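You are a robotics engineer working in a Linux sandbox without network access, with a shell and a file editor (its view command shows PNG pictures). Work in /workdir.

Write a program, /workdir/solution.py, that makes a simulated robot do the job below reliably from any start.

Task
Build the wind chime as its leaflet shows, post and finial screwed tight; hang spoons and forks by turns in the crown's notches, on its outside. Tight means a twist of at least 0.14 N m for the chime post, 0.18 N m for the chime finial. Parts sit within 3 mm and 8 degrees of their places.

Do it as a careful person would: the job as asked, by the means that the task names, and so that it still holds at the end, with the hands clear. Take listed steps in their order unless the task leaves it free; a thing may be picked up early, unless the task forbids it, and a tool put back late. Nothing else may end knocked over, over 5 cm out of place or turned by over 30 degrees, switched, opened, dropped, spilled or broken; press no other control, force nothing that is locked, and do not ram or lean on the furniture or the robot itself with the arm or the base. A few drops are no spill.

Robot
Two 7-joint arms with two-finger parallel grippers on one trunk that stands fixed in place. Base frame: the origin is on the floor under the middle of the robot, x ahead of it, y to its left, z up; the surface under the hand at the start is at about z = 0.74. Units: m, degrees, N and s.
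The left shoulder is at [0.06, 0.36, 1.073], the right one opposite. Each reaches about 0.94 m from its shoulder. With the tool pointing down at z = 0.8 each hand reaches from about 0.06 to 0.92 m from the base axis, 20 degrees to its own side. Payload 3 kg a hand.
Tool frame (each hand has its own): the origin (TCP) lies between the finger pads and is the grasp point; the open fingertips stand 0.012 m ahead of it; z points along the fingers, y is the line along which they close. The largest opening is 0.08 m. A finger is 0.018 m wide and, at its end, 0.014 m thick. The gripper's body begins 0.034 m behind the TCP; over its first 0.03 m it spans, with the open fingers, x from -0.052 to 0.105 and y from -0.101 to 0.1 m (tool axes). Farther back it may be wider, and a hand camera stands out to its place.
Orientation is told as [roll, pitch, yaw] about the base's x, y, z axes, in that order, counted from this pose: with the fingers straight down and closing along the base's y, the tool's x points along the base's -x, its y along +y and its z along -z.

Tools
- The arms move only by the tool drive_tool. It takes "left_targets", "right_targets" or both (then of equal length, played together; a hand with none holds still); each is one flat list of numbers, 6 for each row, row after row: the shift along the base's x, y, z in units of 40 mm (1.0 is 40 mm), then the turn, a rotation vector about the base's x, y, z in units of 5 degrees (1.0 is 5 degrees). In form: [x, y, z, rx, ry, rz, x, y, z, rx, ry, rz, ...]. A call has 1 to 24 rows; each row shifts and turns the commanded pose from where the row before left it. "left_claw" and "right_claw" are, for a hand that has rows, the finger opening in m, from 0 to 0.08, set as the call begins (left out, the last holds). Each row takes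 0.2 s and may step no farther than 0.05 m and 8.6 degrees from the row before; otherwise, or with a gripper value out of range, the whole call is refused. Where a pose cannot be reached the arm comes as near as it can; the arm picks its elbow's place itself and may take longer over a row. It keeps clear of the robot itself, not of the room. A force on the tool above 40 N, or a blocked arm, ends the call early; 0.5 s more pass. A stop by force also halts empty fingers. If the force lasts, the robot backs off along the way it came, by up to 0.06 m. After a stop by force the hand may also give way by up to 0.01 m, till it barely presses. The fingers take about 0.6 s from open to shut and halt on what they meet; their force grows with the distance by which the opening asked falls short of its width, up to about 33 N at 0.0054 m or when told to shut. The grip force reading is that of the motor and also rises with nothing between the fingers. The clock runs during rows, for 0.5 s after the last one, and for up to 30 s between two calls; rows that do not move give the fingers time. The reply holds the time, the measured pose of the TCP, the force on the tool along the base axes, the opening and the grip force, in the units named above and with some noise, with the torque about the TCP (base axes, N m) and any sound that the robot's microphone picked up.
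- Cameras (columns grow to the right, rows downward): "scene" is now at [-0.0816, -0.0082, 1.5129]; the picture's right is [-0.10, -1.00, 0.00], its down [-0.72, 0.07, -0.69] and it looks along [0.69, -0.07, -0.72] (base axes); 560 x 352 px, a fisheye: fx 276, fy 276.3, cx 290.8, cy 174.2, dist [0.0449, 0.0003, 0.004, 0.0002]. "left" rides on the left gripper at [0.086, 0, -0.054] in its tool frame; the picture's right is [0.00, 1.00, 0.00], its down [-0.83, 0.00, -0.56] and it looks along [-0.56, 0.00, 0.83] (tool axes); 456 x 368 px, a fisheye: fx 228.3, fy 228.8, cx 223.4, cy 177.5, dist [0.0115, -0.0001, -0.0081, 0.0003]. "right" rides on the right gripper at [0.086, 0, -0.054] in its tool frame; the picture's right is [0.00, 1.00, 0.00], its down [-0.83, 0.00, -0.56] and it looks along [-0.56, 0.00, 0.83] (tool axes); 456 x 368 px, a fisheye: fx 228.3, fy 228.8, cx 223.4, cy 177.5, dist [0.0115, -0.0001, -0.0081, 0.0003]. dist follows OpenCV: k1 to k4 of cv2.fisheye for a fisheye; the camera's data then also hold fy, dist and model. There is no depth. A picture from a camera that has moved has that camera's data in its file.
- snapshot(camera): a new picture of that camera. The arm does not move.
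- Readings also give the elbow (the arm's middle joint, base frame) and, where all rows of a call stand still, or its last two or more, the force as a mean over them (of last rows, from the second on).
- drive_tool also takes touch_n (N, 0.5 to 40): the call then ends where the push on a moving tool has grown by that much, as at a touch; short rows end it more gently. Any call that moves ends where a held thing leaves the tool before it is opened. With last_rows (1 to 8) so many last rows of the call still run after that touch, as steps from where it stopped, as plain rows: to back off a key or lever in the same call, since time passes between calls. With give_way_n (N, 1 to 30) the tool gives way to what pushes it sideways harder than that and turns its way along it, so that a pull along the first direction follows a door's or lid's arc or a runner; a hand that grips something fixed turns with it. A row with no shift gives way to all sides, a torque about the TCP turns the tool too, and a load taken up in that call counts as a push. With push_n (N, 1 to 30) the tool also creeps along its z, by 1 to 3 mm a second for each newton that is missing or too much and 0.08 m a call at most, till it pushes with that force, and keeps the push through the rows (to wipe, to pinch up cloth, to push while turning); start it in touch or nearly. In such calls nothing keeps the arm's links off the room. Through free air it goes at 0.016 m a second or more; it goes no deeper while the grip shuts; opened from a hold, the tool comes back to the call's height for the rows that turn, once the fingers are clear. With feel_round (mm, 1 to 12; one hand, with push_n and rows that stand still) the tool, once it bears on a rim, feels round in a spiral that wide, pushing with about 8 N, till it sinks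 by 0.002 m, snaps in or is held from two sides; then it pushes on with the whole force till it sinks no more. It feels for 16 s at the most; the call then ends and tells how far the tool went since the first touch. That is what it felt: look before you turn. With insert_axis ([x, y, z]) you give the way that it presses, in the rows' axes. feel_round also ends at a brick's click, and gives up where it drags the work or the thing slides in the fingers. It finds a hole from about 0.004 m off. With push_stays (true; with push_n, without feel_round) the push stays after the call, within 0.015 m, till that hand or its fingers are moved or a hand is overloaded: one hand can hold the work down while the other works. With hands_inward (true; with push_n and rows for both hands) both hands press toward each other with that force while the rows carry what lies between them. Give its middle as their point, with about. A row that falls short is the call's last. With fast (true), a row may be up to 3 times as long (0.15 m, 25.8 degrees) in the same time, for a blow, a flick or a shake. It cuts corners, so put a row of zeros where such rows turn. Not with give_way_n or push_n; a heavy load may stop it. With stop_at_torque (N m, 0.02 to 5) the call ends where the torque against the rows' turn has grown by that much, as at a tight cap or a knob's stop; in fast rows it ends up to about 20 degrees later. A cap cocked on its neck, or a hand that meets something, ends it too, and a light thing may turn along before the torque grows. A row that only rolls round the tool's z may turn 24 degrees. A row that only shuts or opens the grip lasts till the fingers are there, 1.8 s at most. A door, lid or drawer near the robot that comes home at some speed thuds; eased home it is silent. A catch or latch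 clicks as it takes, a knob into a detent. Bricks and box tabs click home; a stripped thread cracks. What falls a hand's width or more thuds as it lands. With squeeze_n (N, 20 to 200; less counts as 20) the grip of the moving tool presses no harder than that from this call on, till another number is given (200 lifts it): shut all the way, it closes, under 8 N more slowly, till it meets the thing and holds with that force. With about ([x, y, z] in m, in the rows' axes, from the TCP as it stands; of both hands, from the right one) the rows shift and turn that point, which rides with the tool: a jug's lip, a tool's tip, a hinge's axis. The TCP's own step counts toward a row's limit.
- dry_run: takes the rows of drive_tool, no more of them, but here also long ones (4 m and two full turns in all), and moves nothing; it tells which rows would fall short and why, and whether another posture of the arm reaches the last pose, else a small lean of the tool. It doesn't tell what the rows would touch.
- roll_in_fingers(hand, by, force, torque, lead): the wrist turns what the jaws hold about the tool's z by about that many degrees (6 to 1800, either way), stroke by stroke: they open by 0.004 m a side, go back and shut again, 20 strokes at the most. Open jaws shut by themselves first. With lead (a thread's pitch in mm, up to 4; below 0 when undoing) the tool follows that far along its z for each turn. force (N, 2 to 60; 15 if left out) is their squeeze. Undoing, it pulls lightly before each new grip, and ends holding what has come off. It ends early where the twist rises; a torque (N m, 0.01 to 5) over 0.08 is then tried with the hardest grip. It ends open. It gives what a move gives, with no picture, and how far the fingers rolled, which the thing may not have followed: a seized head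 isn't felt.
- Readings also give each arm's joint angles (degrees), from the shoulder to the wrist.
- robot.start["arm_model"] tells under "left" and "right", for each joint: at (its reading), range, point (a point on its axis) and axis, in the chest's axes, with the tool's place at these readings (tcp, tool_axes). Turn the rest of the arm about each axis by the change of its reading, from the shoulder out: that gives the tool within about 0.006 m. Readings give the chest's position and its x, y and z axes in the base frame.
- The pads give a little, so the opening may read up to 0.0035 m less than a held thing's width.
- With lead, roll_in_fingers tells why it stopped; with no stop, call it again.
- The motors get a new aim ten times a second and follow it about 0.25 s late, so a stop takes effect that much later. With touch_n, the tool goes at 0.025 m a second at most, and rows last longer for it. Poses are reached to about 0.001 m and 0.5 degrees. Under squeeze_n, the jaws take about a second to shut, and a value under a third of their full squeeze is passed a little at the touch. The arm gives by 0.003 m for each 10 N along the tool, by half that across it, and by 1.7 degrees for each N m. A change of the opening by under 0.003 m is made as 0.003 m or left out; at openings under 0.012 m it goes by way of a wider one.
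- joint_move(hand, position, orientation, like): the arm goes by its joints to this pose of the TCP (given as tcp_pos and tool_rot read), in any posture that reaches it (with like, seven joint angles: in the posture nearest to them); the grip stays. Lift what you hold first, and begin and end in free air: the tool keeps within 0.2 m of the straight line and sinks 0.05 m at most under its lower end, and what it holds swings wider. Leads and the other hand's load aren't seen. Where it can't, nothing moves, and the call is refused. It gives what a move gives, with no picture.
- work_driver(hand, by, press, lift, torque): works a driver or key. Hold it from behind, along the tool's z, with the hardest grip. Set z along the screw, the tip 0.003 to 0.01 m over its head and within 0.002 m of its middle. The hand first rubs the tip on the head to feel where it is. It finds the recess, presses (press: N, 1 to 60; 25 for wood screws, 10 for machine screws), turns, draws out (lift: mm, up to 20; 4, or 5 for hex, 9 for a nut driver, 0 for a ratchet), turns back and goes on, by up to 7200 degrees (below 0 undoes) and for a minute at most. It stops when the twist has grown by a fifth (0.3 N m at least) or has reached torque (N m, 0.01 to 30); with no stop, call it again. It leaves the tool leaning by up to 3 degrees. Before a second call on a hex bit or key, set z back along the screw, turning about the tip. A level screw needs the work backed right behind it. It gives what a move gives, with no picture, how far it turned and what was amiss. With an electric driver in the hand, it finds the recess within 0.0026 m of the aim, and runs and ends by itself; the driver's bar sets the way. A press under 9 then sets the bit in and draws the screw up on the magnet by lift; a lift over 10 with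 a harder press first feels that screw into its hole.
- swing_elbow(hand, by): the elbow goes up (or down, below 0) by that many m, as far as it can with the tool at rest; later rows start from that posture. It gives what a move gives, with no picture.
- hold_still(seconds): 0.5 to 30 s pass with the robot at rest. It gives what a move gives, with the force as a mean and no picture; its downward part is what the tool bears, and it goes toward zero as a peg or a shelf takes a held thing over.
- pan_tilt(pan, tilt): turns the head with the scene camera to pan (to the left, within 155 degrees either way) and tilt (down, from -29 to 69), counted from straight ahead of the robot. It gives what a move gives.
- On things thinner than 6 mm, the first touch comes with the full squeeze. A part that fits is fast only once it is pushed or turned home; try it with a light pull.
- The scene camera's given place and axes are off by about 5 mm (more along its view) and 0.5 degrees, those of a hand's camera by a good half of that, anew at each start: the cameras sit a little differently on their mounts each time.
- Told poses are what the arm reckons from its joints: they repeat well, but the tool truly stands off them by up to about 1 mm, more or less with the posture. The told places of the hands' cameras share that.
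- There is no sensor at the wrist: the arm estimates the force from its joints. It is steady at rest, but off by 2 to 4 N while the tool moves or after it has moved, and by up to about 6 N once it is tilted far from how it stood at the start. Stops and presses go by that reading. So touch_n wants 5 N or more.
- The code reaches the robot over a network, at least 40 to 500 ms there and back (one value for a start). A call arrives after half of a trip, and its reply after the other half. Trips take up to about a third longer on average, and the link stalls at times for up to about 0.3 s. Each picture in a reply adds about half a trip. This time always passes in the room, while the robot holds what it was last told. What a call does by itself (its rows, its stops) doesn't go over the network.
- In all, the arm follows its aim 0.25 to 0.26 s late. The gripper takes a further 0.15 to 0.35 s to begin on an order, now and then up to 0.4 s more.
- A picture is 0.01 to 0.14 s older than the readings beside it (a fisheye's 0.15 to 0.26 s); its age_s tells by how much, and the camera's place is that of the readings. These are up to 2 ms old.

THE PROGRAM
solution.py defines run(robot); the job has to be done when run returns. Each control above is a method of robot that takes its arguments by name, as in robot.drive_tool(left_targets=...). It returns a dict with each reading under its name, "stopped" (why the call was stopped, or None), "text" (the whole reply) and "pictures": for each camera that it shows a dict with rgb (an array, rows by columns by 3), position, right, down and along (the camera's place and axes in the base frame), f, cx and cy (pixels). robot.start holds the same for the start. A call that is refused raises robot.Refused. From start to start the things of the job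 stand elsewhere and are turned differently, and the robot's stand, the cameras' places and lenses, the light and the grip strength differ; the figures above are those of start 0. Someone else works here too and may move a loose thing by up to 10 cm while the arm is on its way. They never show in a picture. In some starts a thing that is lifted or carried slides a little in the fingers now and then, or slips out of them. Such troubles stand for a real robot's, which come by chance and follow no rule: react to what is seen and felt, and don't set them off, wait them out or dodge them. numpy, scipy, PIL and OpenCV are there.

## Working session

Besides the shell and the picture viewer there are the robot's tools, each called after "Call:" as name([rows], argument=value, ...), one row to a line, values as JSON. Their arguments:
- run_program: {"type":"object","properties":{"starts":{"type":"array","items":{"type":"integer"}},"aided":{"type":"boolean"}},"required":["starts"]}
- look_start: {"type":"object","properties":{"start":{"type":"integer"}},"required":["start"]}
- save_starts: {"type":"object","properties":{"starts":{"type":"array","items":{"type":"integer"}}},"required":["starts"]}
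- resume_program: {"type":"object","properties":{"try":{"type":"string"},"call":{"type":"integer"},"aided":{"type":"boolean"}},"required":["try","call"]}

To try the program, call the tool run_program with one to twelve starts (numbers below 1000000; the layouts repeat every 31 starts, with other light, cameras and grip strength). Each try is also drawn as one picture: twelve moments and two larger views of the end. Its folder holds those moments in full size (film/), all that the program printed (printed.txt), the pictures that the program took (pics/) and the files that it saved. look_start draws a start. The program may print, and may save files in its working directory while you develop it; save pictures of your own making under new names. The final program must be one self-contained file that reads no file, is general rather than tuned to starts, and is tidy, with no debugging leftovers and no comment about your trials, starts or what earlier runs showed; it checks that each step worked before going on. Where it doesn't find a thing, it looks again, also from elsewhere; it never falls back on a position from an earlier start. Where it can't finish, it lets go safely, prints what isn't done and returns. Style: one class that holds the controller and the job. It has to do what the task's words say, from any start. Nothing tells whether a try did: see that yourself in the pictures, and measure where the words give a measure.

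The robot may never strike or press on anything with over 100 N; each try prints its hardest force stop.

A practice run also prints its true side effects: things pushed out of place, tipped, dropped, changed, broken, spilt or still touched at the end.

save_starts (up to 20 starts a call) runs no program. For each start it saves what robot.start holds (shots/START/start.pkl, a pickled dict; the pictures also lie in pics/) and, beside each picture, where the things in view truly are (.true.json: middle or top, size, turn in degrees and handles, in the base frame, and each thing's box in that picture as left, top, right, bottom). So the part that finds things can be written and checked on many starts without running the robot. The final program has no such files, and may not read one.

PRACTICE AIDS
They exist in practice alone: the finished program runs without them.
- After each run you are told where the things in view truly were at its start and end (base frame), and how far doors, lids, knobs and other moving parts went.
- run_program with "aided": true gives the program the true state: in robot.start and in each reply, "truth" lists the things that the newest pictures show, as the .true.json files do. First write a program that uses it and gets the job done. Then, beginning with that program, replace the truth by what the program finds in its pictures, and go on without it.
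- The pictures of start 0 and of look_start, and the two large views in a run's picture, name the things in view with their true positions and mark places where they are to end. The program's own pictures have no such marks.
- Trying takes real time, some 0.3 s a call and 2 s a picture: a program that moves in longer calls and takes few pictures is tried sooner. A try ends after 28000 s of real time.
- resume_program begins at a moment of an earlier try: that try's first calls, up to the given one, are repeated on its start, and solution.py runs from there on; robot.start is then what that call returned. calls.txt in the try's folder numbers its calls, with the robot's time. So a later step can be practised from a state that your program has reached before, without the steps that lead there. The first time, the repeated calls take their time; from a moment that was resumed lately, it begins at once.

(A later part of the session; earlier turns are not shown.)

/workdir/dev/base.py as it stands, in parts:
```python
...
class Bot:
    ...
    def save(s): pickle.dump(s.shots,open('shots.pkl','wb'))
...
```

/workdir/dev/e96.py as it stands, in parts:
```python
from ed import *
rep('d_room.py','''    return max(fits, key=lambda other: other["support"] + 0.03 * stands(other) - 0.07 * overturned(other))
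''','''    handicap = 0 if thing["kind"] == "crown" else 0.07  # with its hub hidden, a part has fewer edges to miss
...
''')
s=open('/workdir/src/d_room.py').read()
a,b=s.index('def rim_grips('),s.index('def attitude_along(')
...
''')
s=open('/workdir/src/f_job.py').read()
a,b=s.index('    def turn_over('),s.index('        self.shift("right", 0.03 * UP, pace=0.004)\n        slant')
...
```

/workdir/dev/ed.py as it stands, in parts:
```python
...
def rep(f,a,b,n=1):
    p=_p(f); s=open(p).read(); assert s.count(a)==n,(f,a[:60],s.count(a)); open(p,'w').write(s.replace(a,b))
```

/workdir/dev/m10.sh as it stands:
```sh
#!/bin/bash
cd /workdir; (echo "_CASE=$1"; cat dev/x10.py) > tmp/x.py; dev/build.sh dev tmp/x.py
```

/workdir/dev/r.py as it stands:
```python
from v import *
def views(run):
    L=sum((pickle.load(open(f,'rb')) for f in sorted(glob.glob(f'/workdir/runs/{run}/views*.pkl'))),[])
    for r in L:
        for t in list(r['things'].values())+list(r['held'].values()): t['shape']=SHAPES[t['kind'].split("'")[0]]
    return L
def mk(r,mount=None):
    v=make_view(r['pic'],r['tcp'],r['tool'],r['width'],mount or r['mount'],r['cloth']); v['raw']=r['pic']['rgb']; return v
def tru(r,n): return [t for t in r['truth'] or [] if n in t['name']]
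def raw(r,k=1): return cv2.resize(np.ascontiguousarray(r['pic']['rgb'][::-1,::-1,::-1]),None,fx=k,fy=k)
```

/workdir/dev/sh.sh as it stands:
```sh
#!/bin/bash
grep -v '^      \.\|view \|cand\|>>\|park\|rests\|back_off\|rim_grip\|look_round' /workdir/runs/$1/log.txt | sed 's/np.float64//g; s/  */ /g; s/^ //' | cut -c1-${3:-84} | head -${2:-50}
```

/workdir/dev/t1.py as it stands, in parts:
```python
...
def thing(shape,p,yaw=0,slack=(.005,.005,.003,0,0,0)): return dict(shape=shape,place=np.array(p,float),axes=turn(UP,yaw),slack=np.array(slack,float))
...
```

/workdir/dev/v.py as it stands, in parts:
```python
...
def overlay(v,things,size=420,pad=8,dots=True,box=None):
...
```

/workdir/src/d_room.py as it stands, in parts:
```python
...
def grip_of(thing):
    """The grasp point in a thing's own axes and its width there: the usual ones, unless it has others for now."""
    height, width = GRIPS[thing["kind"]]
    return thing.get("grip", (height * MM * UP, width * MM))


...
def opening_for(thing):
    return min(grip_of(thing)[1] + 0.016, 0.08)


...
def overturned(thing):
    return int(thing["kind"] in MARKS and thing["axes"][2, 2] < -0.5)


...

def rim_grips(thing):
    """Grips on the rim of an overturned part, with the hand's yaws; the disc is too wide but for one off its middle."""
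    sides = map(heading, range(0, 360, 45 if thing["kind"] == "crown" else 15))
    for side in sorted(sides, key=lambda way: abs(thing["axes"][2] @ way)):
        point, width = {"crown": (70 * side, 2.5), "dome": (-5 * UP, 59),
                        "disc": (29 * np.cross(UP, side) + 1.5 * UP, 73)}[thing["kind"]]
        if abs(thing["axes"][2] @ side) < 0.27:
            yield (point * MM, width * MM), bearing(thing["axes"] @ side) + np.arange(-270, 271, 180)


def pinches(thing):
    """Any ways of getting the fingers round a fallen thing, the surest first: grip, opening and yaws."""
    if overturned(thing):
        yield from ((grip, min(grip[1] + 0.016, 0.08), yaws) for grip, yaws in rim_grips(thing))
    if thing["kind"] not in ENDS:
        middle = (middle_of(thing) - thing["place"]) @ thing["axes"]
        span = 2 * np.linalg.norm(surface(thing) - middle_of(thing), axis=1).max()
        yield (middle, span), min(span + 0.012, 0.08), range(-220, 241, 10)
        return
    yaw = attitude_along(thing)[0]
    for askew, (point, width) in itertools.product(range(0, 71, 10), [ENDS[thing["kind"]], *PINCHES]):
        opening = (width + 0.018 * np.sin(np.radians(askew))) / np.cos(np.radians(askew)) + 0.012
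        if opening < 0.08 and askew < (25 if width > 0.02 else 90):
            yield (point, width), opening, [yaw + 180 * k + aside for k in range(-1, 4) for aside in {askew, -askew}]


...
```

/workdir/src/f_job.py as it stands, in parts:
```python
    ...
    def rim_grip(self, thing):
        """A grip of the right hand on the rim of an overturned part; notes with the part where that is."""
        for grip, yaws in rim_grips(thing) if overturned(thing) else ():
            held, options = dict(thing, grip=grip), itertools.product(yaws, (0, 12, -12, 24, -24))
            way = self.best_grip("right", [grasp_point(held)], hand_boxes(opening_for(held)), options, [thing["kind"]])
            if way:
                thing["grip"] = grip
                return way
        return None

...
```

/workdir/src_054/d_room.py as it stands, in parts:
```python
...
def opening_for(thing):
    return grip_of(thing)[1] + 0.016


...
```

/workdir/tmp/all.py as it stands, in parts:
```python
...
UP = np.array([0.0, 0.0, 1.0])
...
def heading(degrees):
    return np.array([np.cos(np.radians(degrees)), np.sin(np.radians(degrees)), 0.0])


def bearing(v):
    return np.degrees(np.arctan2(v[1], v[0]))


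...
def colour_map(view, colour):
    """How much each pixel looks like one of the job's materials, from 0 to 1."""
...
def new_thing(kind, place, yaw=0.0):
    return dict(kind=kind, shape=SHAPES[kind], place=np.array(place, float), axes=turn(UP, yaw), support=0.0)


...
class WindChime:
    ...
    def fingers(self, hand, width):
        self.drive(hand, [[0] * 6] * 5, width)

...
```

Call:
resume_program(try="057_start13", call=271, aided=true)

```text
start 13: the program ran to its end; ended at 583 s after 30 calls; force stops 0; side effects: none; picture: runs/059_start13/film.png
truly, at the start (base frame, m): chime foot middle [0.819, 0.028, 0.757], turned -3.0 degrees; clapper disc middle [0.585, 0.427, 0.753], turned 60.0 degrees; copper tube middle [0.775, 0.365, 0.783], turned -90.0 degrees; chime bead middle [0.699, 0.327, 0.758], turned -49.0 degrees; copper crown middle [0.8, 0.24, 0.757], turned -90.0 degrees; chime bead middle [0.718, 0.462, 0.75], turned -161.0 degrees; chime dome middle [0.67, 0.215, 0.761], turned -90.0 degrees; chime spoon middle [0.63, -0.141, 0.831], turned -76.0 degrees; chime fork middle [0.714, -0.15, 0.831], turned -76.0 degrees; chime spoon middle [0.643, -0.194, 0.831], turned -76.0 degrees; chime fork middle [0.727, -0.202, 0.831], turned -76.0 degrees; chime spoon middle [0.655, -0.246, 0.831], turned -76.0 degrees; chime fork middle [0.74, -0.255, 0.831], turned -76.0 degrees; chime spoon middle [0.668, -0.299, 0.831], turned -76.0 degrees; chime fork middle [0.752, -0.307, 0.831], turned -76.0 degrees; chime post middle [0.845, 0.365, 0.864], turned -90.0 degrees
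truly, at the end (base frame, m): chime foot middle [0.594, 0.062, 0.757], turned -8.0 degrees; clapper disc middle [0.67, 0.177, 0.756], turned -98.0 degrees; copper tube middle [0.775, 0.365, 0.783], turned -90.0 degrees; chime bead middle [0.699, 0.327, 0.758], turned -49.0 degrees; copper crown middle [0.8, 0.24, 0.757], turned -90.0 degrees; chime bead middle [0.718, 0.462, 0.75], turned -161.0 degrees; chime dome middle [0.684, 0.245, 0.761], turned -90.0 degrees; chime spoon middle [0.63, -0.141, 0.831], turned -76.0 degrees; chime fork middle [0.714, -0.15, 0.831], turned -76.0 degrees; chime spoon middle [0.643, -0.194, 0.831], turned -76.0 degrees; chime fork middle [0.727, -0.202, 0.831], turned -76.0 degrees; chime spoon middle [0.655, -0.246, 0.831], turned -76.0 degrees; chime fork middle [0.74, -0.255, 0.831], turned -76.0 degrees; chime spoon middle [0.668, -0.299, 0.831], turned -76.0 degrees; chime fork middle [0.752, -0.307, 0.831], turned -76.0 degrees; chime post middle [0.594, 0.062, 0.878], turned -121.0 degrees

END cpu 0
```

```bash
cd /workdir; R=$(ls runs | tail -1); grep '^W' runs/$R/log.txt | tr '\n' ' '; cd dev; python -c "
from r import *
save([raw(r,.6) for r in views('$R')],5)"
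```

```text
W 0.0 W 0.0 W 0.0 W 0.0 W 0.0 W 0.0 W 0.0 
```

View /workdir/tmp/a.png

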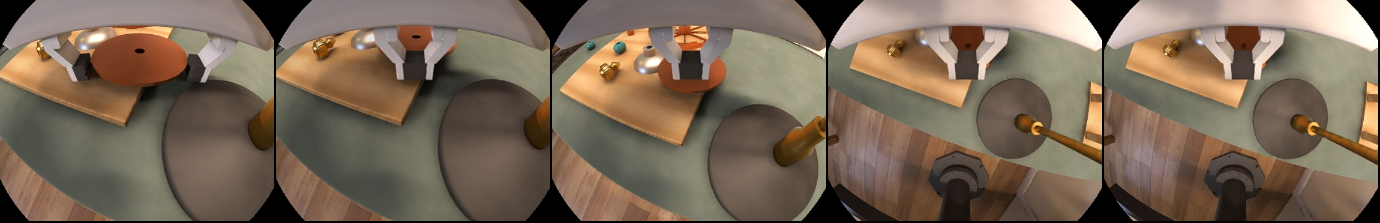

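```bash
cd /workdir/dev; cat > e97.py <<'EOF'
from ed import *
s=open('/workdir/src/d_room.py').read()
a,b=s.index('def rim_grips('),s.index('def pinches(')
s=s[:a]+'''def rim_grips(thing):
    """Grips on the rim of an overturned crown or dome, with the hand's yaws; the disc is too wide for the fingers."""
    sides = [heading(a) for a in {"crown": range(0, 360, 45), "dome": range(0, 180, 12)}.get(thing["kind"], ())]
    for side in sorted(sides, key=lambda way: abs(thing["axes"][2] @ way)):
        if overturned(thing) and abs(thing["axes"][2] @ side) < 0.27:
            grip = (0.07 * side, 0.0025) if thing["kind"] == "crown" else (-0.005 * UP, 0.059)
            yield grip, bearing(thing["axes"] @ side) + np.arange(-270, 271, 180)


'''+s[b:]
open('/workdir/src/d_room.py','w').write(s)
rep('d_room.py','''    if overturned(thing):
        yield from ((grip, min(grip[1] + 0.016, 0.08), yaws) for grip, yaws in rim_grips(thing))
''','''    if overturned(thing) and thing["kind"] != "dome":
        yield from ((grip, grip[1] + 0.016, yaws) for grip, yaws in rim_grips(thing))
        return
''')
rep('d_room.py','''    return min(grip_of(thing)[1] + 0.016, 0.08)''','''    return grip_of(thing)[1] + 0.016''')
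rep('f_job.py','''rim_grips(thing) if overturned(thing) else ():''','''rim_grips(thing):''')
EOF
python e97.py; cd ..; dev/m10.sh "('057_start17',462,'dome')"
```

```text
2470 solution.py
```

Call:
resume_program(try="057_start17", call=462, aided=true)

```text
start 17: the program ran to its end; ended at 1230 s after 102 calls; force stops 0; side effects: none; picture: runs/060_start17/film.png
truly, at the start (base frame, m): chime foot middle [0.783, -0.143, 0.757], turned 177.0 degrees; clapper disc middle [0.64, 0.195, 0.756], turned -90.0 degrees; copper tube middle [0.775, 0.215, 0.783], turned -90.0 degrees; chime bead middle [0.69, 0.304, 0.75], turned 152.0 degrees; copper crown middle [0.8, 0.09, 0.757], turned -90.0 degrees; chime bead middle [0.635, 0.124, 0.758], turned 12.0 degrees; chime dome middle [0.67, 0.065, 0.761], turned -90.0 degrees; chime spoon middle [0.749, -0.281, 0.831], turned -114.0 degrees; chime fork middle [0.811, -0.339, 0.831], turned -114.0 degrees; chime spoon middle [0.727, -0.33, 0.831], turned -114.0 degrees; chime fork middle [0.789, -0.389, 0.831], turned -114.0 degrees; chime spoon middle [0.705, -0.38, 0.831], turned -114.0 degrees; chime fork middle [0.767, -0.438, 0.831], turned -114.0 degrees; chime spoon middle [0.683, -0.429, 0.831], turned -114.0 degrees; chime fork middle [0.744, -0.487, 0.831], turned -114.0 degrees; chime post middle [0.845, 0.215, 0.864], turned -90.0 degrees
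truly, at the end (base frame, m): chime foot middle [0.614, -0.09, 0.757], turned 141.0 degrees; clapper disc middle [0.614, -0.09, 0.82], turned -91.0 degrees; copper tube middle [0.614, -0.091, 0.863], turned 174.0 degrees; chime bead middle [0.613, -0.091, 0.908], turned 168.0 degrees; copper crown middle [0.613, -0.091, 0.927], turned -107.0 degrees; chime bead middle [0.613, -0.09, 0.946], turned -5.0 degrees; chime dome middle [0.67, -0.032, 0.756], turned 54.0 degrees; chime spoon middle [0.654, -0.334, 0.831], turned -114.0 degrees; chime fork middle [0.716, -0.393, 0.831], turned -114.0 degrees; chime spoon middle [0.632, -0.383, 0.831], turned -114.0 degrees; chime fork middle [0.694, -0.442, 0.831], turned -114.0 degrees; chime spoon middle [0.61, -0.433, 0.831], turned -114.0 degrees; chime fork middle [0.671, -0.491, 0.831], turned -114.0 degrees; chime spoon middle [0.588, -0.482, 0.831], turned -114.0 degrees; chime fork middle [0.649, -0.54, 0.831], turned -114.0 degrees; chime post middle [0.614, -0.09, 0.878], turned -139.0 degrees
Trouble: the dome is not to be found
Not done: dome

END cpu 37
```

```bash
cd /workdir; dev/sh.sh $(ls runs | tail -1) 70 120 | grep -v "make_room\|study dome$\|take_part\|stack_part\|thread"
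```

```text
#0 recover
#5 find_lost
#5 search left dome
study dome [ 0.9469 -0.4627 0.7438] -23 34 0.48
#50 lay_aside dome [0.6131, -0.0915, 0.7399]
#50 fetch dome [0.6131, -0.0915, 0.7399]
#50 pinch_ways dome
#50 clear_rack dome
#50 rail_grip [-0.0953, -0.055, 0.0]
#50 slide_rack [0.6498, -0.4396, 0.7401]
#50 rail_grip [-0.0953, -0.055, 0.0]
#55 sight_rack
rack [-0.5 -1.7 -0.1] -25.0 0.53
#64 sight_rack
rack [-0. -0.8 -0.1] -25.2 0.54
#65 find_lost
#65 search left dome
Trouble: the dome is not to be found
Not done: dome
```

```bash
cd /workdir; grep -E "cand|search" runs/060_start17/log.txt | sed 's/  */ /g' | cut -c1-70 | head -16; cd dev; cat > t152.py <<'EOF'
from r import *
L=views('060_start17'); p=(.67,-.032,.756); ims=[];cm=[]
for r in L[:8]:
    v=mk(r); d=np.linalg.norm(v['eye']-p); ims.append(overlay(v,[new_thing('bead',p)],150,dots=False,box=(p,228*.08/d)))
    w=dict(v,raw=np.repeat((colour_map(v,'silver')*255).astype(np.uint8)[...,None],3,2)); cm.append(overlay(w,[new_thing('bead',p)],150,dots=False,box=(p,228*.08/d)))
save(ims+cm,8)
EOF
python t152.py
```

```text
 #5 search left dome
 cand dome [0.602 0.029 0.748] 0.29 0.21 [ 0.04 -0.15 0.99]
 cand dome [0.518 0.119 0.74 ] 0.16 0.3 [ 0.58 -0.56 -0.59]
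 cand dome [0.599 0.089 0.748] 0.14 0.18 [-0.42 -0.04 0.91]
 cand dome [0.827 0.383 0.74 ] 0.44 0.35 [ 0.77 -0.08 -0.64]
 cand dome [0.899 0.377 0.74 ] 0.34 0.43 [0.05 0.47 0.88]
 cand dome [ 0.914 -0.469 0.74 ] 0.31 0.53 [ 0.01 -0.05 1. ]
 #65 search left dome
 cand dome [0.839 0.548 0.74 ] 0.36 0.14 [ 0.04 -0.04 1. ]
 cand dome [0.857 0.383 0.74 ] 0.41 0.34 [0.02 0.46 0.89]
```

View /workdir/tmp/a.png

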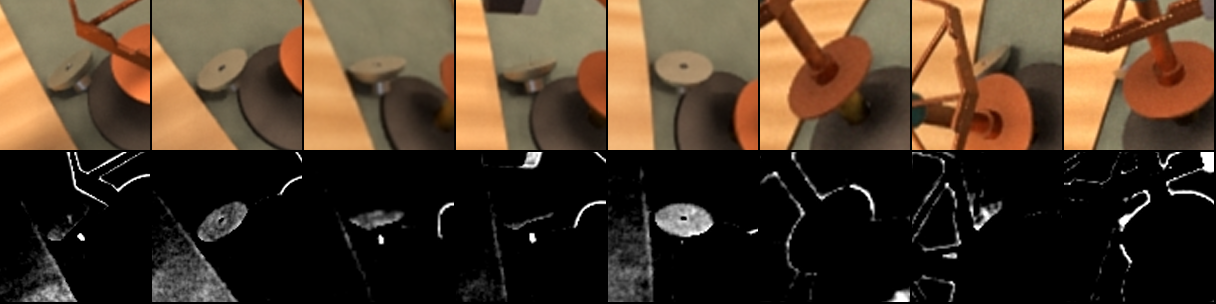

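```bash
cd /workdir; ls; wc -l src/*.py; cat dev/build.sh; ls -d runs/* 2>/dev/null | tail -5
```

```text
dev
pics
runs
shots
solution.py
src
src_027
src_030
src_031
src_036
src_043
src_045
src_050
src_051
src_054
start0
tmp
    54 src/a_head.py
   372 src/b_see.py
   121 src/c_shapes.py
   333 src/d_room.py
   502 src/e_robot.py
  1009 src/f_job.py
  2391 total
#!/bin/bash
cd /workdir
if [ "$1" = final ]; then cat src/*.py | grep -v '# DEV$' > solution.py
else cat src/*.py dev/debug.py $2 > solution.py; fi
python -c "import ast;ast.parse(open('/workdir/solution.py').read())" && wc -l solution.py
runs/057_start6
runs/057_start8
runs/058_start13
runs/059_start13
runs/060_start17
```

```bash
cd /workdir; cat src/a_head.py; cat src/d_room.py
```

```text
"""Builds the wind chime of the leaflet and hangs its spoons and forks."""
import collections
import contextlib
import itertools

import cv2
import numpy as np
from scipy import linalg, ndimage, optimize, spatial
from scipy.spatial.transform import Rotation

MM = 0.001
TABLE = 0.74
GRID = 0.004
UP = np.array([0.0, 0.0, 1.0])
FINGERS_DOWN = np.diag([-1.0, 1.0, -1.0])


# ---------------------------------------------------------------- geometry

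def unit(v):
    return v / (np.linalg.norm(v, axis=-1, keepdims=True) + 1e-12)


def turn(axis, degrees):
    return cv2.Rodrigues(np.asarray(axis, float) * np.radians(degrees))[0]


def rotation_vector(matrix):
    return Rotation.from_matrix(matrix).as_rotvec(degrees=True)


def heading(degrees):
    return np.array([np.cos(np.radians(degrees)), np.sin(np.radians(degrees)), 0.0])


def bearing(v):
    return np.degrees(np.arctan2(v[1], v[0]))


def wrap(degrees, period=360):
    return (degrees + period / 2) % period - period / 2


def at_height(point, z):
    return np.array([point[0], point[1], z])


def apart(a, b):
    return float(np.hypot(a[0] - b[0], a[1] - b[1]))


def stance(yaw=0.0, lean=0.0):
    """Tool axes with the camera looking toward `yaw` and the fingers leaning that way."""
    return turn(UP, yaw) @ turn([0, 1, 0], -lean) @ FINGERS_DOWN


# ---------------------------------------------------------------- things and the room round them

def new_thing(kind, place, yaw=0.0):
    return dict(kind=kind, shape=SHAPES[kind], place=np.array(place, float), axes=turn(UP, yaw), support=0.0)


def refit(views, thing, shift, rise, tilt=0.0, spin=0.0, reaches=(4, 3, 2, 2, 1.5, 1.5)):
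    """A copy of the thing fitted to the views, given how far off it may be (mm and degrees)."""
    thing = dict(thing, slack=slack_of(shift, rise, tilt, spin))
    fit(views, [thing], reaches)
    return thing


def best_fit(views, trials, last=(3, 2, 2)):
    """Fits several guesses at a thing, the better ones more closely, and gives the best."""
    for reaches, count in (((4, 3), 10), (last, 1)):
        for trial in trials:
            fit(views, [trial], reaches)
        trials = sorted(trials, key=lambda other: other["doubt"] - other["support"])[:count]
    return trials[0]


def relocate(views, thing, step, rise, tilt=0.0, spin=0.0, count=19, lifts=(0,), spins=(0,)):
    """Like refit, but from places some mm apart round about, since an outline may catch on the wrong edges."""
    return best_fit(views, [dict(thing, place=thing["place"] + MM * (step * way + lift * UP),
                                 axes=turn(UP, degrees) @ thing["axes"], slack=slack_of(step, rise, tilt, spin),
                                 doubt=0.02 * np.linalg.norm(way) + 0.002 * abs(degrees))
                            for way in LATTICE[:count] for lift in lifts for degrees in spins])


def colour_pose(views, thing, flip):
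    """A copy of a fallen disc, crown or dome that best covers its colour in the views: flipped or not, but any tilt."""
    marks, weights = map(np.array, zip(*MARKS[thing["kind"]]))

    def axes(pose):
        return Rotation.from_euler("zxy", pose[3:].T, degrees=True).as_matrix()

    def cost(poses):
        points = poses[:3].T[:, None] + MM * marks @ axes(poses).transpose(0, 2, 1)
        total, seen = colour_plan(views, thing["shape"]["colour"], points)
        return -(total @ weights) / (seen.sum(1) + 20)

    middle = np.r_[thing["place"][:2], TABLE + 0.03 + 0.013 * flip / 180, 0, flip, 0]
    spans = np.array([0.03, 0.03, 0.03, 30, 40, 40])
    pose = optimize.differential_evolution(cost, np.c_[middle - spans, middle + spans], popsize=40, maxiter=90, tol=0,
                                           seed=0, polish=False, updating="deferred", vectorized=True).x
    return dict(thing, place=pose[:3], axes=axes(pose))


def tipped_pose(views, thing, floor, tilt):
    """A copy of a part fitted from guesses that are tipped by some degrees, any way round."""
    guesses = [tipped(thing, toward, tilt, floor) for toward in range(0, 360, 30)]
    return best_fit(views, [dict(guess, place=guess["place"] + MM * (3 * way + 1.5 * UP), doubt=0,
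                                 slack=slack_of(3, 1.5, *looseness(guess))) for guess in guesses for way in LATTICE[:7]])


def resting_pose(views, thing, floor):
    """A copy of a small or flat part fitted to close views, of all the ways in which it may rest on a floor."""
    if thing["kind"] == "finial":
        return dict(finial_pose(views, thing, floor, True), views=views, floor=floor)
    upright = tipped(thing, 0, 0, floor)
    fits = [relocate(views, upright, 2, 1.5, *looseness(upright), lifts=(0, 2.5))]
    fits += [tipped_pose(views, thing, floor, tilt) for tilt in TILTS[thing["kind"]]]
    if thing["kind"] in MARKS:
        fits += [colour_pose(views, thing, flip) for flip in (0, 180)]
        for _ in range(2):
            fits = [relocate(views, rough, 1.5, 1.5, *looseness(rough), 7, (0, -2, 2)) for rough in fits]
        print("    rests", [(round(t["axes"][2, 2], 2), round(t["support"], 2)) for t in fits])  # DEV
    handicap = 0 if thing["kind"] == "crown" else 0.07  # with its hub hidden, a part has fewer edges to miss
    return max(fits, key=lambda other: other["support"] + 0.03 * stands(other) - handicap * overturned(other))


def tint(view, thing):
    """How much of a turned body's place in a view has its colour."""
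    points = surface(thing)
    points = points[~hidden_by(dict(thing, shape=dict(profile=thing["shape"]["profile"])), points, view["eye"])]
    inward = np.cross(np.cross(points - thing["place"], thing["axes"][:, 2]), thing["axes"][:, 2])
    total, seen = colour_plan([view], thing["shape"]["colour"], (points + 0.002 * unit(inward))[None])
    return total.sum() / (seen.sum() + 1)


def held_pose(views, thing):
    """A copy of a held thing fitted to views, the first from the hand that holds it; it may have slid and pivoted."""
    tcp, closing, trials = views[0]["tcp"], views[0]["tool"][:, 1], []
    ahead, play = np.cross(closing, UP), 0 if thing["kind"] == "finial" else 2
    ways = list(itertools.product(range(-2, 11, 2), np.unique(play * np.arange(-9, 10)), [0]))
    if thing["kind"] in ENDS:
        ways += itertools.product((0, 3, 6), range(-12, 13, 4), (-10, -7, -4, 4, 7, 10))
    for slide, pivot, roll in ways:
        swing = turn(ahead, roll) @ turn(closing, pivot)
        place = tcp + swing @ (thing["place"] - tcp) - slide * MM * UP
        shifts = [np.r_[MM * way, 0, 0, 0] for way in (1.5 * UP, 0.2 * closing, 0.2 * ahead)]
        turns = [np.radians(np.r_[np.cross(axis, place - tcp), axis])
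                 for axis in (play * closing, 0.6 * ahead, looseness(thing)[1] * UP)]
        trials.append(dict(thing, place=place, axes=swing @ thing["axes"], slack=np.transpose(shifts + turns),
                           doubt=0.004 * (abs(slide) + abs(pivot) + abs(roll))))
    return best_fit(views, trials, (3, 2, 1.5, 1.5))


def carried(held, tcp, tool):
    """A thing that is known in the tool frame, in the base frame."""
    return dict(held, place=tcp + tool @ held["place"], axes=tool @ held["axes"])


def point_of(thing, height):
    return thing["place"] + height * thing["axes"][:, 2]


def grip_of(thing):
    """The grasp point in a thing's own axes and its width there: the usual ones, unless it has others for now."""
    height, width = GRIPS[thing["kind"]]
    return thing.get("grip", (height * MM * UP, width * MM))


def grasp_point(thing):
    return thing["place"] + thing["axes"] @ grip_of(thing)[0]


def opening_for(thing):
    return grip_of(thing)[1] + 0.016


def without(thing, *keys):
    return {key: value for key, value in thing.items() if key not in keys}


def stands(thing):
    return thing["axes"][2, 2] > 0.975


def overturned(thing):
    return int(thing["kind"] in MARKS and thing["axes"][2, 2] < -0.5)


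def radius_of(thing):
    return np.linalg.norm((surface(thing) - thing["place"]) @ thing["axes"][:, :2], axis=1).max()


def middle_of(thing):
    profile = thing["shape"].get("profile")
    return point_of(thing, -thing["shape"]["half"][0] if profile is None else profile[:, 1].max() / 2)


def tipped(thing, toward, degrees, floor):
    """An upright part tipped toward a heading about its middle, and resting on a floor."""
    other = dict(thing, axes=turn(heading(toward + 90), degrees) @ turn(UP, bearing(thing["axes"][:, 0])))
    other["place"] = other["place"] + middle_of(thing) - middle_of(other)
    return dict(other, place=other["place"] + (floor - surface(other)[:, 2].min()) * UP)


def surface(thing):
    """Points all over a thing."""
    shape = thing["shape"]
    if "surface" not in shape:
        points = [along_wires(shape["wires"], 0.008)[0]] if "wires" in shape else []
        profile = shape.get("profile", [])
        for a, b in zip(profile[1:], profile[2:]):
            for r, z in np.linspace(a, b, int(np.linalg.norm(b - a) / 0.006) + 1, endpoint=False):
                angle = np.linspace(0, 2 * np.pi, int(r / MM) + 4, endpoint=False)
                points.append(np.stack([r * np.cos(angle), r * np.sin(angle), np.full_like(angle, z)], 1))
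        shape["surface"] = np.vstack(points)
    return thing["place"] + shape["surface"] @ thing["axes"].T


def hand_boxes(width):
    """The spans along the tool's axes of boxes round one half of a hand and its wrist."""
    w = width / 2 / MM
    return MM * np.array([
        [(-9, 9), (w, w + 14), (5, 12)], [(-9, 9), (w, w + 24), (-5, 5)],
        [(-11, 11), (w, w + 30), (-12, -5)], [(-11, 11), (w, w + 36), (-34, -12)],
        [(-24, 24), (0, 101), (-50, -34)], [(-32, 32), (0, 101), (-110, -50)],
        [(-52, -24), (0, 18), (-85, -41)], [(24, 96), (0, 20), (-85, -47)], [(96, 115), (0, 20), (-90, -60)],
        [(-55, 55), (0, 55), (-200, -110)], [(-90, 90), (0, 90), (-330, -200)]])


def forearm(shoulder, tcp, tool, along=None):
    """The wrist's middle and the forearm's direction, with the elbow over the arm; `along` guesses the latter."""
    span = tcp - 0.207 * tool[:, 2] - shoulder
    along = span if along is None else along
    span = span - 0.088 * unit(along - (along @ tool[:, 2]) * tool[:, 2])
    length = np.linalg.norm(span)
    slope = 12 + np.degrees(np.arccos(min((length ** 2 + 0.393 ** 2 - 0.327 ** 2) / (2 * 0.393 * length), 1)))
    return shoulder + span, turn(heading(bearing(span) + 90), slope) @ span / length


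def forearm_balls(shoulder, tcp, tool):
    """The middles of balls that fill the forearm, which bulges to the inner side of the wrist."""
    wrist, along = forearm(shoulder, tcp, tool, forearm(shoulder, tcp, tool)[1])
    back_and_aside = [(0, 0), (0, 40), (0, 75), (60, 65), (120, 50), (180, 30), (240, 0)]
    return wrist - MM * np.dot(back_and_aside, [along, np.sign(shoulder[1]) * unit(np.cross(along, tool[:, 2]))])


def gap(boxes, tcp, tool, points):
    """The distance from a hand's boxes to the nearest point."""
    local = (points - tcp) @ tool
    local[:, 1] = np.abs(local[:, 1])
    local = local[((local > boxes[..., 0].min(0) - 0.03) & (local < boxes[..., 1].max(0) + 0.03)).all(1)]
    beyond = np.maximum(np.maximum(boxes[..., 0] - local[:, None], local[:, None] - boxes[..., 1]), 0)
    return float(np.sqrt((beyond ** 2).sum(-1).min(initial=0.03 ** 2)))


def corners(boxes, tcp, tool):
    local = np.array([boxes[:, [0, 1, 2], [x, 1, z]] * (1, y, 1) for x in (0, 1) for y in (-1, 1) for z in (0, 1)])
    return tcp + local.reshape(-1, 3) @ tool.T


def in_rack(rack, name):
    """A spoon or fork as it hangs on its rail."""
    return dict(new_thing(name.split()[0], rack["place"] + rack["axes"] @ SLOTS[name]), axes=rack["axes"])


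def inside(plate, points):
    """How far points lie within the outline of the board or the rack."""
    local = (points - plate["place"]) @ plate["axes"]
    return (plate["shape"]["half"] - np.abs(local[..., :2])).min(-1)


def looseness(thing):
    """How many degrees a loose thing's tilt and heading may be off from what was last seen."""
    if not stands(thing):
        return 4, 4
    return {"disc": (4, 0), "dome": (2, 0), "crown": (1, 6), "board": (0, 3), "rack": (0, 3),
            "post": (0.5, 0), "spoon": (2, 2), "fork": (2, 2)}.get(thing["kind"], (0, 0))


def upright_guesses(kind, place):
    return [new_thing(kind, place, yaw) for yaw in range(0, 45 if kind == "crown" else 1, 9)]


# ---------------------------------------------------------------- fallen spoons and forks

def toppled(kind, middle, toward, tilt, flip):
    """A spoon or fork whose top is tipped toward a heading, resting on a floor with its middle over a place."""
    axes = turn(UP, toward) @ turn([0, 1, 0], tilt) @ turn(UP, flip)
    piece = dict(new_thing(kind, middle + 0.068 * axes[:, 2]), axes=axes, fallen=True)
    return dict(piece, place=piece["place"] + (middle[2] - surface(piece)[:, 2].min()) * UP)


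def leaning_guesses(kind, rack):
    """The ways in which a spoon or fork may stand on the rack's base against a rail or an end post."""
    for (x, side), tilt, flip in itertools.product(((-40, 1), (-40, -1), (40, 1)), (9, 15, 21, 27), (0, 180)):
        piece = toppled(kind, 0.01 * UP, 90 - 90 * side, tilt, flip)
        points = surface(piece)
        front = (side * points[(points[:, 2] > 0.118) & (points[:, 2] < 0.134), 0]).max()
        for y in range(-130, 131, 5):
            place = piece["place"] + (x * MM - side * (front + (0.008 if abs(y) > 110 else 0.0012)), y * MM, 0)
            yield dict(piece, place=rack["place"] + rack["axes"] @ place, axes=rack["axes"] @ piece["axes"])


def lying_guesses(kind, place, yaw):
    """The ways in which a spoon or fork may lie about a place, along a heading."""
    rests = [*itertools.product((84, 91), (0, 180)), (90, 90), (90, -90), (62, 180), (73, 180)]
    for toward, rest, along, aside in itertools.product((yaw, yaw + 180), rests, (-16, -8, 0, 8, 16), (-3, 0, 3)):
        yield toppled(kind, place + MM * turn(UP, yaw) @ (along, aside, 0), toward, *rest)


def likeness(views, piece):
    """How well a fitted spoon or fork lies on edges, and stands out in colour from the ground on both sides."""
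    heights = np.linspace(-130, -5, 26)
    middle = np.stack([np.interp(heights, [-84, -58], [8, 0]), 0 * heights, heights], 1)
    aside = np.outer(np.interp(heights, [-136, -114, -99, -90, -58, -22], [15, 18, 16, 8, 8, 12]), (0, 1, 0))
    lines = piece["place"] + MM * np.array([middle, middle - aside, middle + aside]) @ piece["axes"].T
    shares = []
    for view in views:
        shares += list(stands_out(*hues(view, lines))[in_sight(view, lines).all(0)])
    return piece["support"] + 0.6 * sum(shares) / (len(shares) + 8)


def fallen_poses(views, guesses, known):
    """Fits guesses at a fallen spoon or fork, off the points of known things; gives the best at a few places."""
    known = spatial.cKDTree(known)
    for reaches, each, count in (((4, 3), 20, 70), ((4, 3, 2, 2), 1, 3)):
        pieces, guesses = [refit(views, guess, 3, 2, 4, 4, reaches) for guess in guesses], []
        for piece in pieces:
            piece["merit"] = likeness(views, piece) * (np.median(known.query(surface(piece))[0]) > 0.007)
        for piece in sorted(pieces, key=lambda other: -other["merit"]):
            rivals = sum(apart(middle_of(piece), middle_of(better)) < 0.03 for better in guesses)
            if rivals < each:
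                guesses.append(piece)
            if len(guesses) == count:
                break
    return guesses


def rim_grips(thing):
    """Grips on the rim of an overturned crown or dome, with the hand's yaws; the disc is too wide for the fingers."""
    sides = [heading(a) for a in {"crown": range(0, 360, 45), "dome": range(0, 180, 12)}.get(thing["kind"], ())]
    for side in sorted(sides, key=lambda way: abs(thing["axes"][2] @ way)):
        if overturned(thing) and abs(thing["axes"][2] @ side) < 0.27:
            grip = (0.07 * side, 0.0025) if thing["kind"] == "crown" else (-0.005 * UP, 0.059)
            yield grip, bearing(thing["axes"] @ side) + np.arange(-270, 271, 180)


def pinches(thing):
    """Any ways of getting the fingers round a fallen thing, the surest first: grip, opening and yaws."""
    if overturned(thing) and thing["kind"] != "dome":
        yield from ((grip, grip[1] + 0.016, yaws) for grip, yaws in rim_grips(thing))
        return
    if thing["kind"] not in ENDS:
        middle = (middle_of(thing) - thing["place"]) @ thing["axes"]
        span = 2 * np.linalg.norm(surface(thing) - middle_of(thing), axis=1).max()
        yield (middle, span), min(span + 0.012, 0.08), range(-220, 241, 10)
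        return
    yaw = attitude_along(thing)[0]
    for askew, (point, width) in itertools.product(range(0, 71, 10), [ENDS[thing["kind"]], *PINCHES]):
        opening = (width + 0.018 * np.sin(np.radians(askew))) / np.cos(np.radians(askew)) + 0.012
        if opening < 0.08 and askew < (25 if width > 0.02 else 90):
            yield (point, width), opening, [yaw + 180 * k + aside for k in range(-1, 4) for aside in {askew, -askew}]


def attitude_along(piece):
    """The yaw and lean of a hand that points down a spoon's or fork's handle, with its camera off the hook's side."""
    yaw, axis = bearing(piece["axes"][:, 1]) - 90, piece["axes"][:, 2]
    return yaw, np.degrees(np.arctan2(-axis @ heading(yaw), axis[2]))


def righting_lean(held):
    """The lean of a hand at which the thing that it holds stands upright."""
    return np.degrees(np.arctan2(-held["axes"][0, 2], -held["axes"][2, 2]))


def laying_lean(held, lean):
    """The lean at which a hand, now at some lean, sets down what it holds: standing if it can, else lying level."""
    upright = righting_lean(held)
    if held["kind"] in ENDS:
        return np.clip(wrap(upright + 100, 180) - 10, -46, 26)
    if "grip" in held:
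        return np.clip(lean, -46, 26)
    if abs(upright) > 30:
        return max(upright - np.sign(upright) * (94 if held["kind"] == "finial" else 90), -46)
    return upright
```

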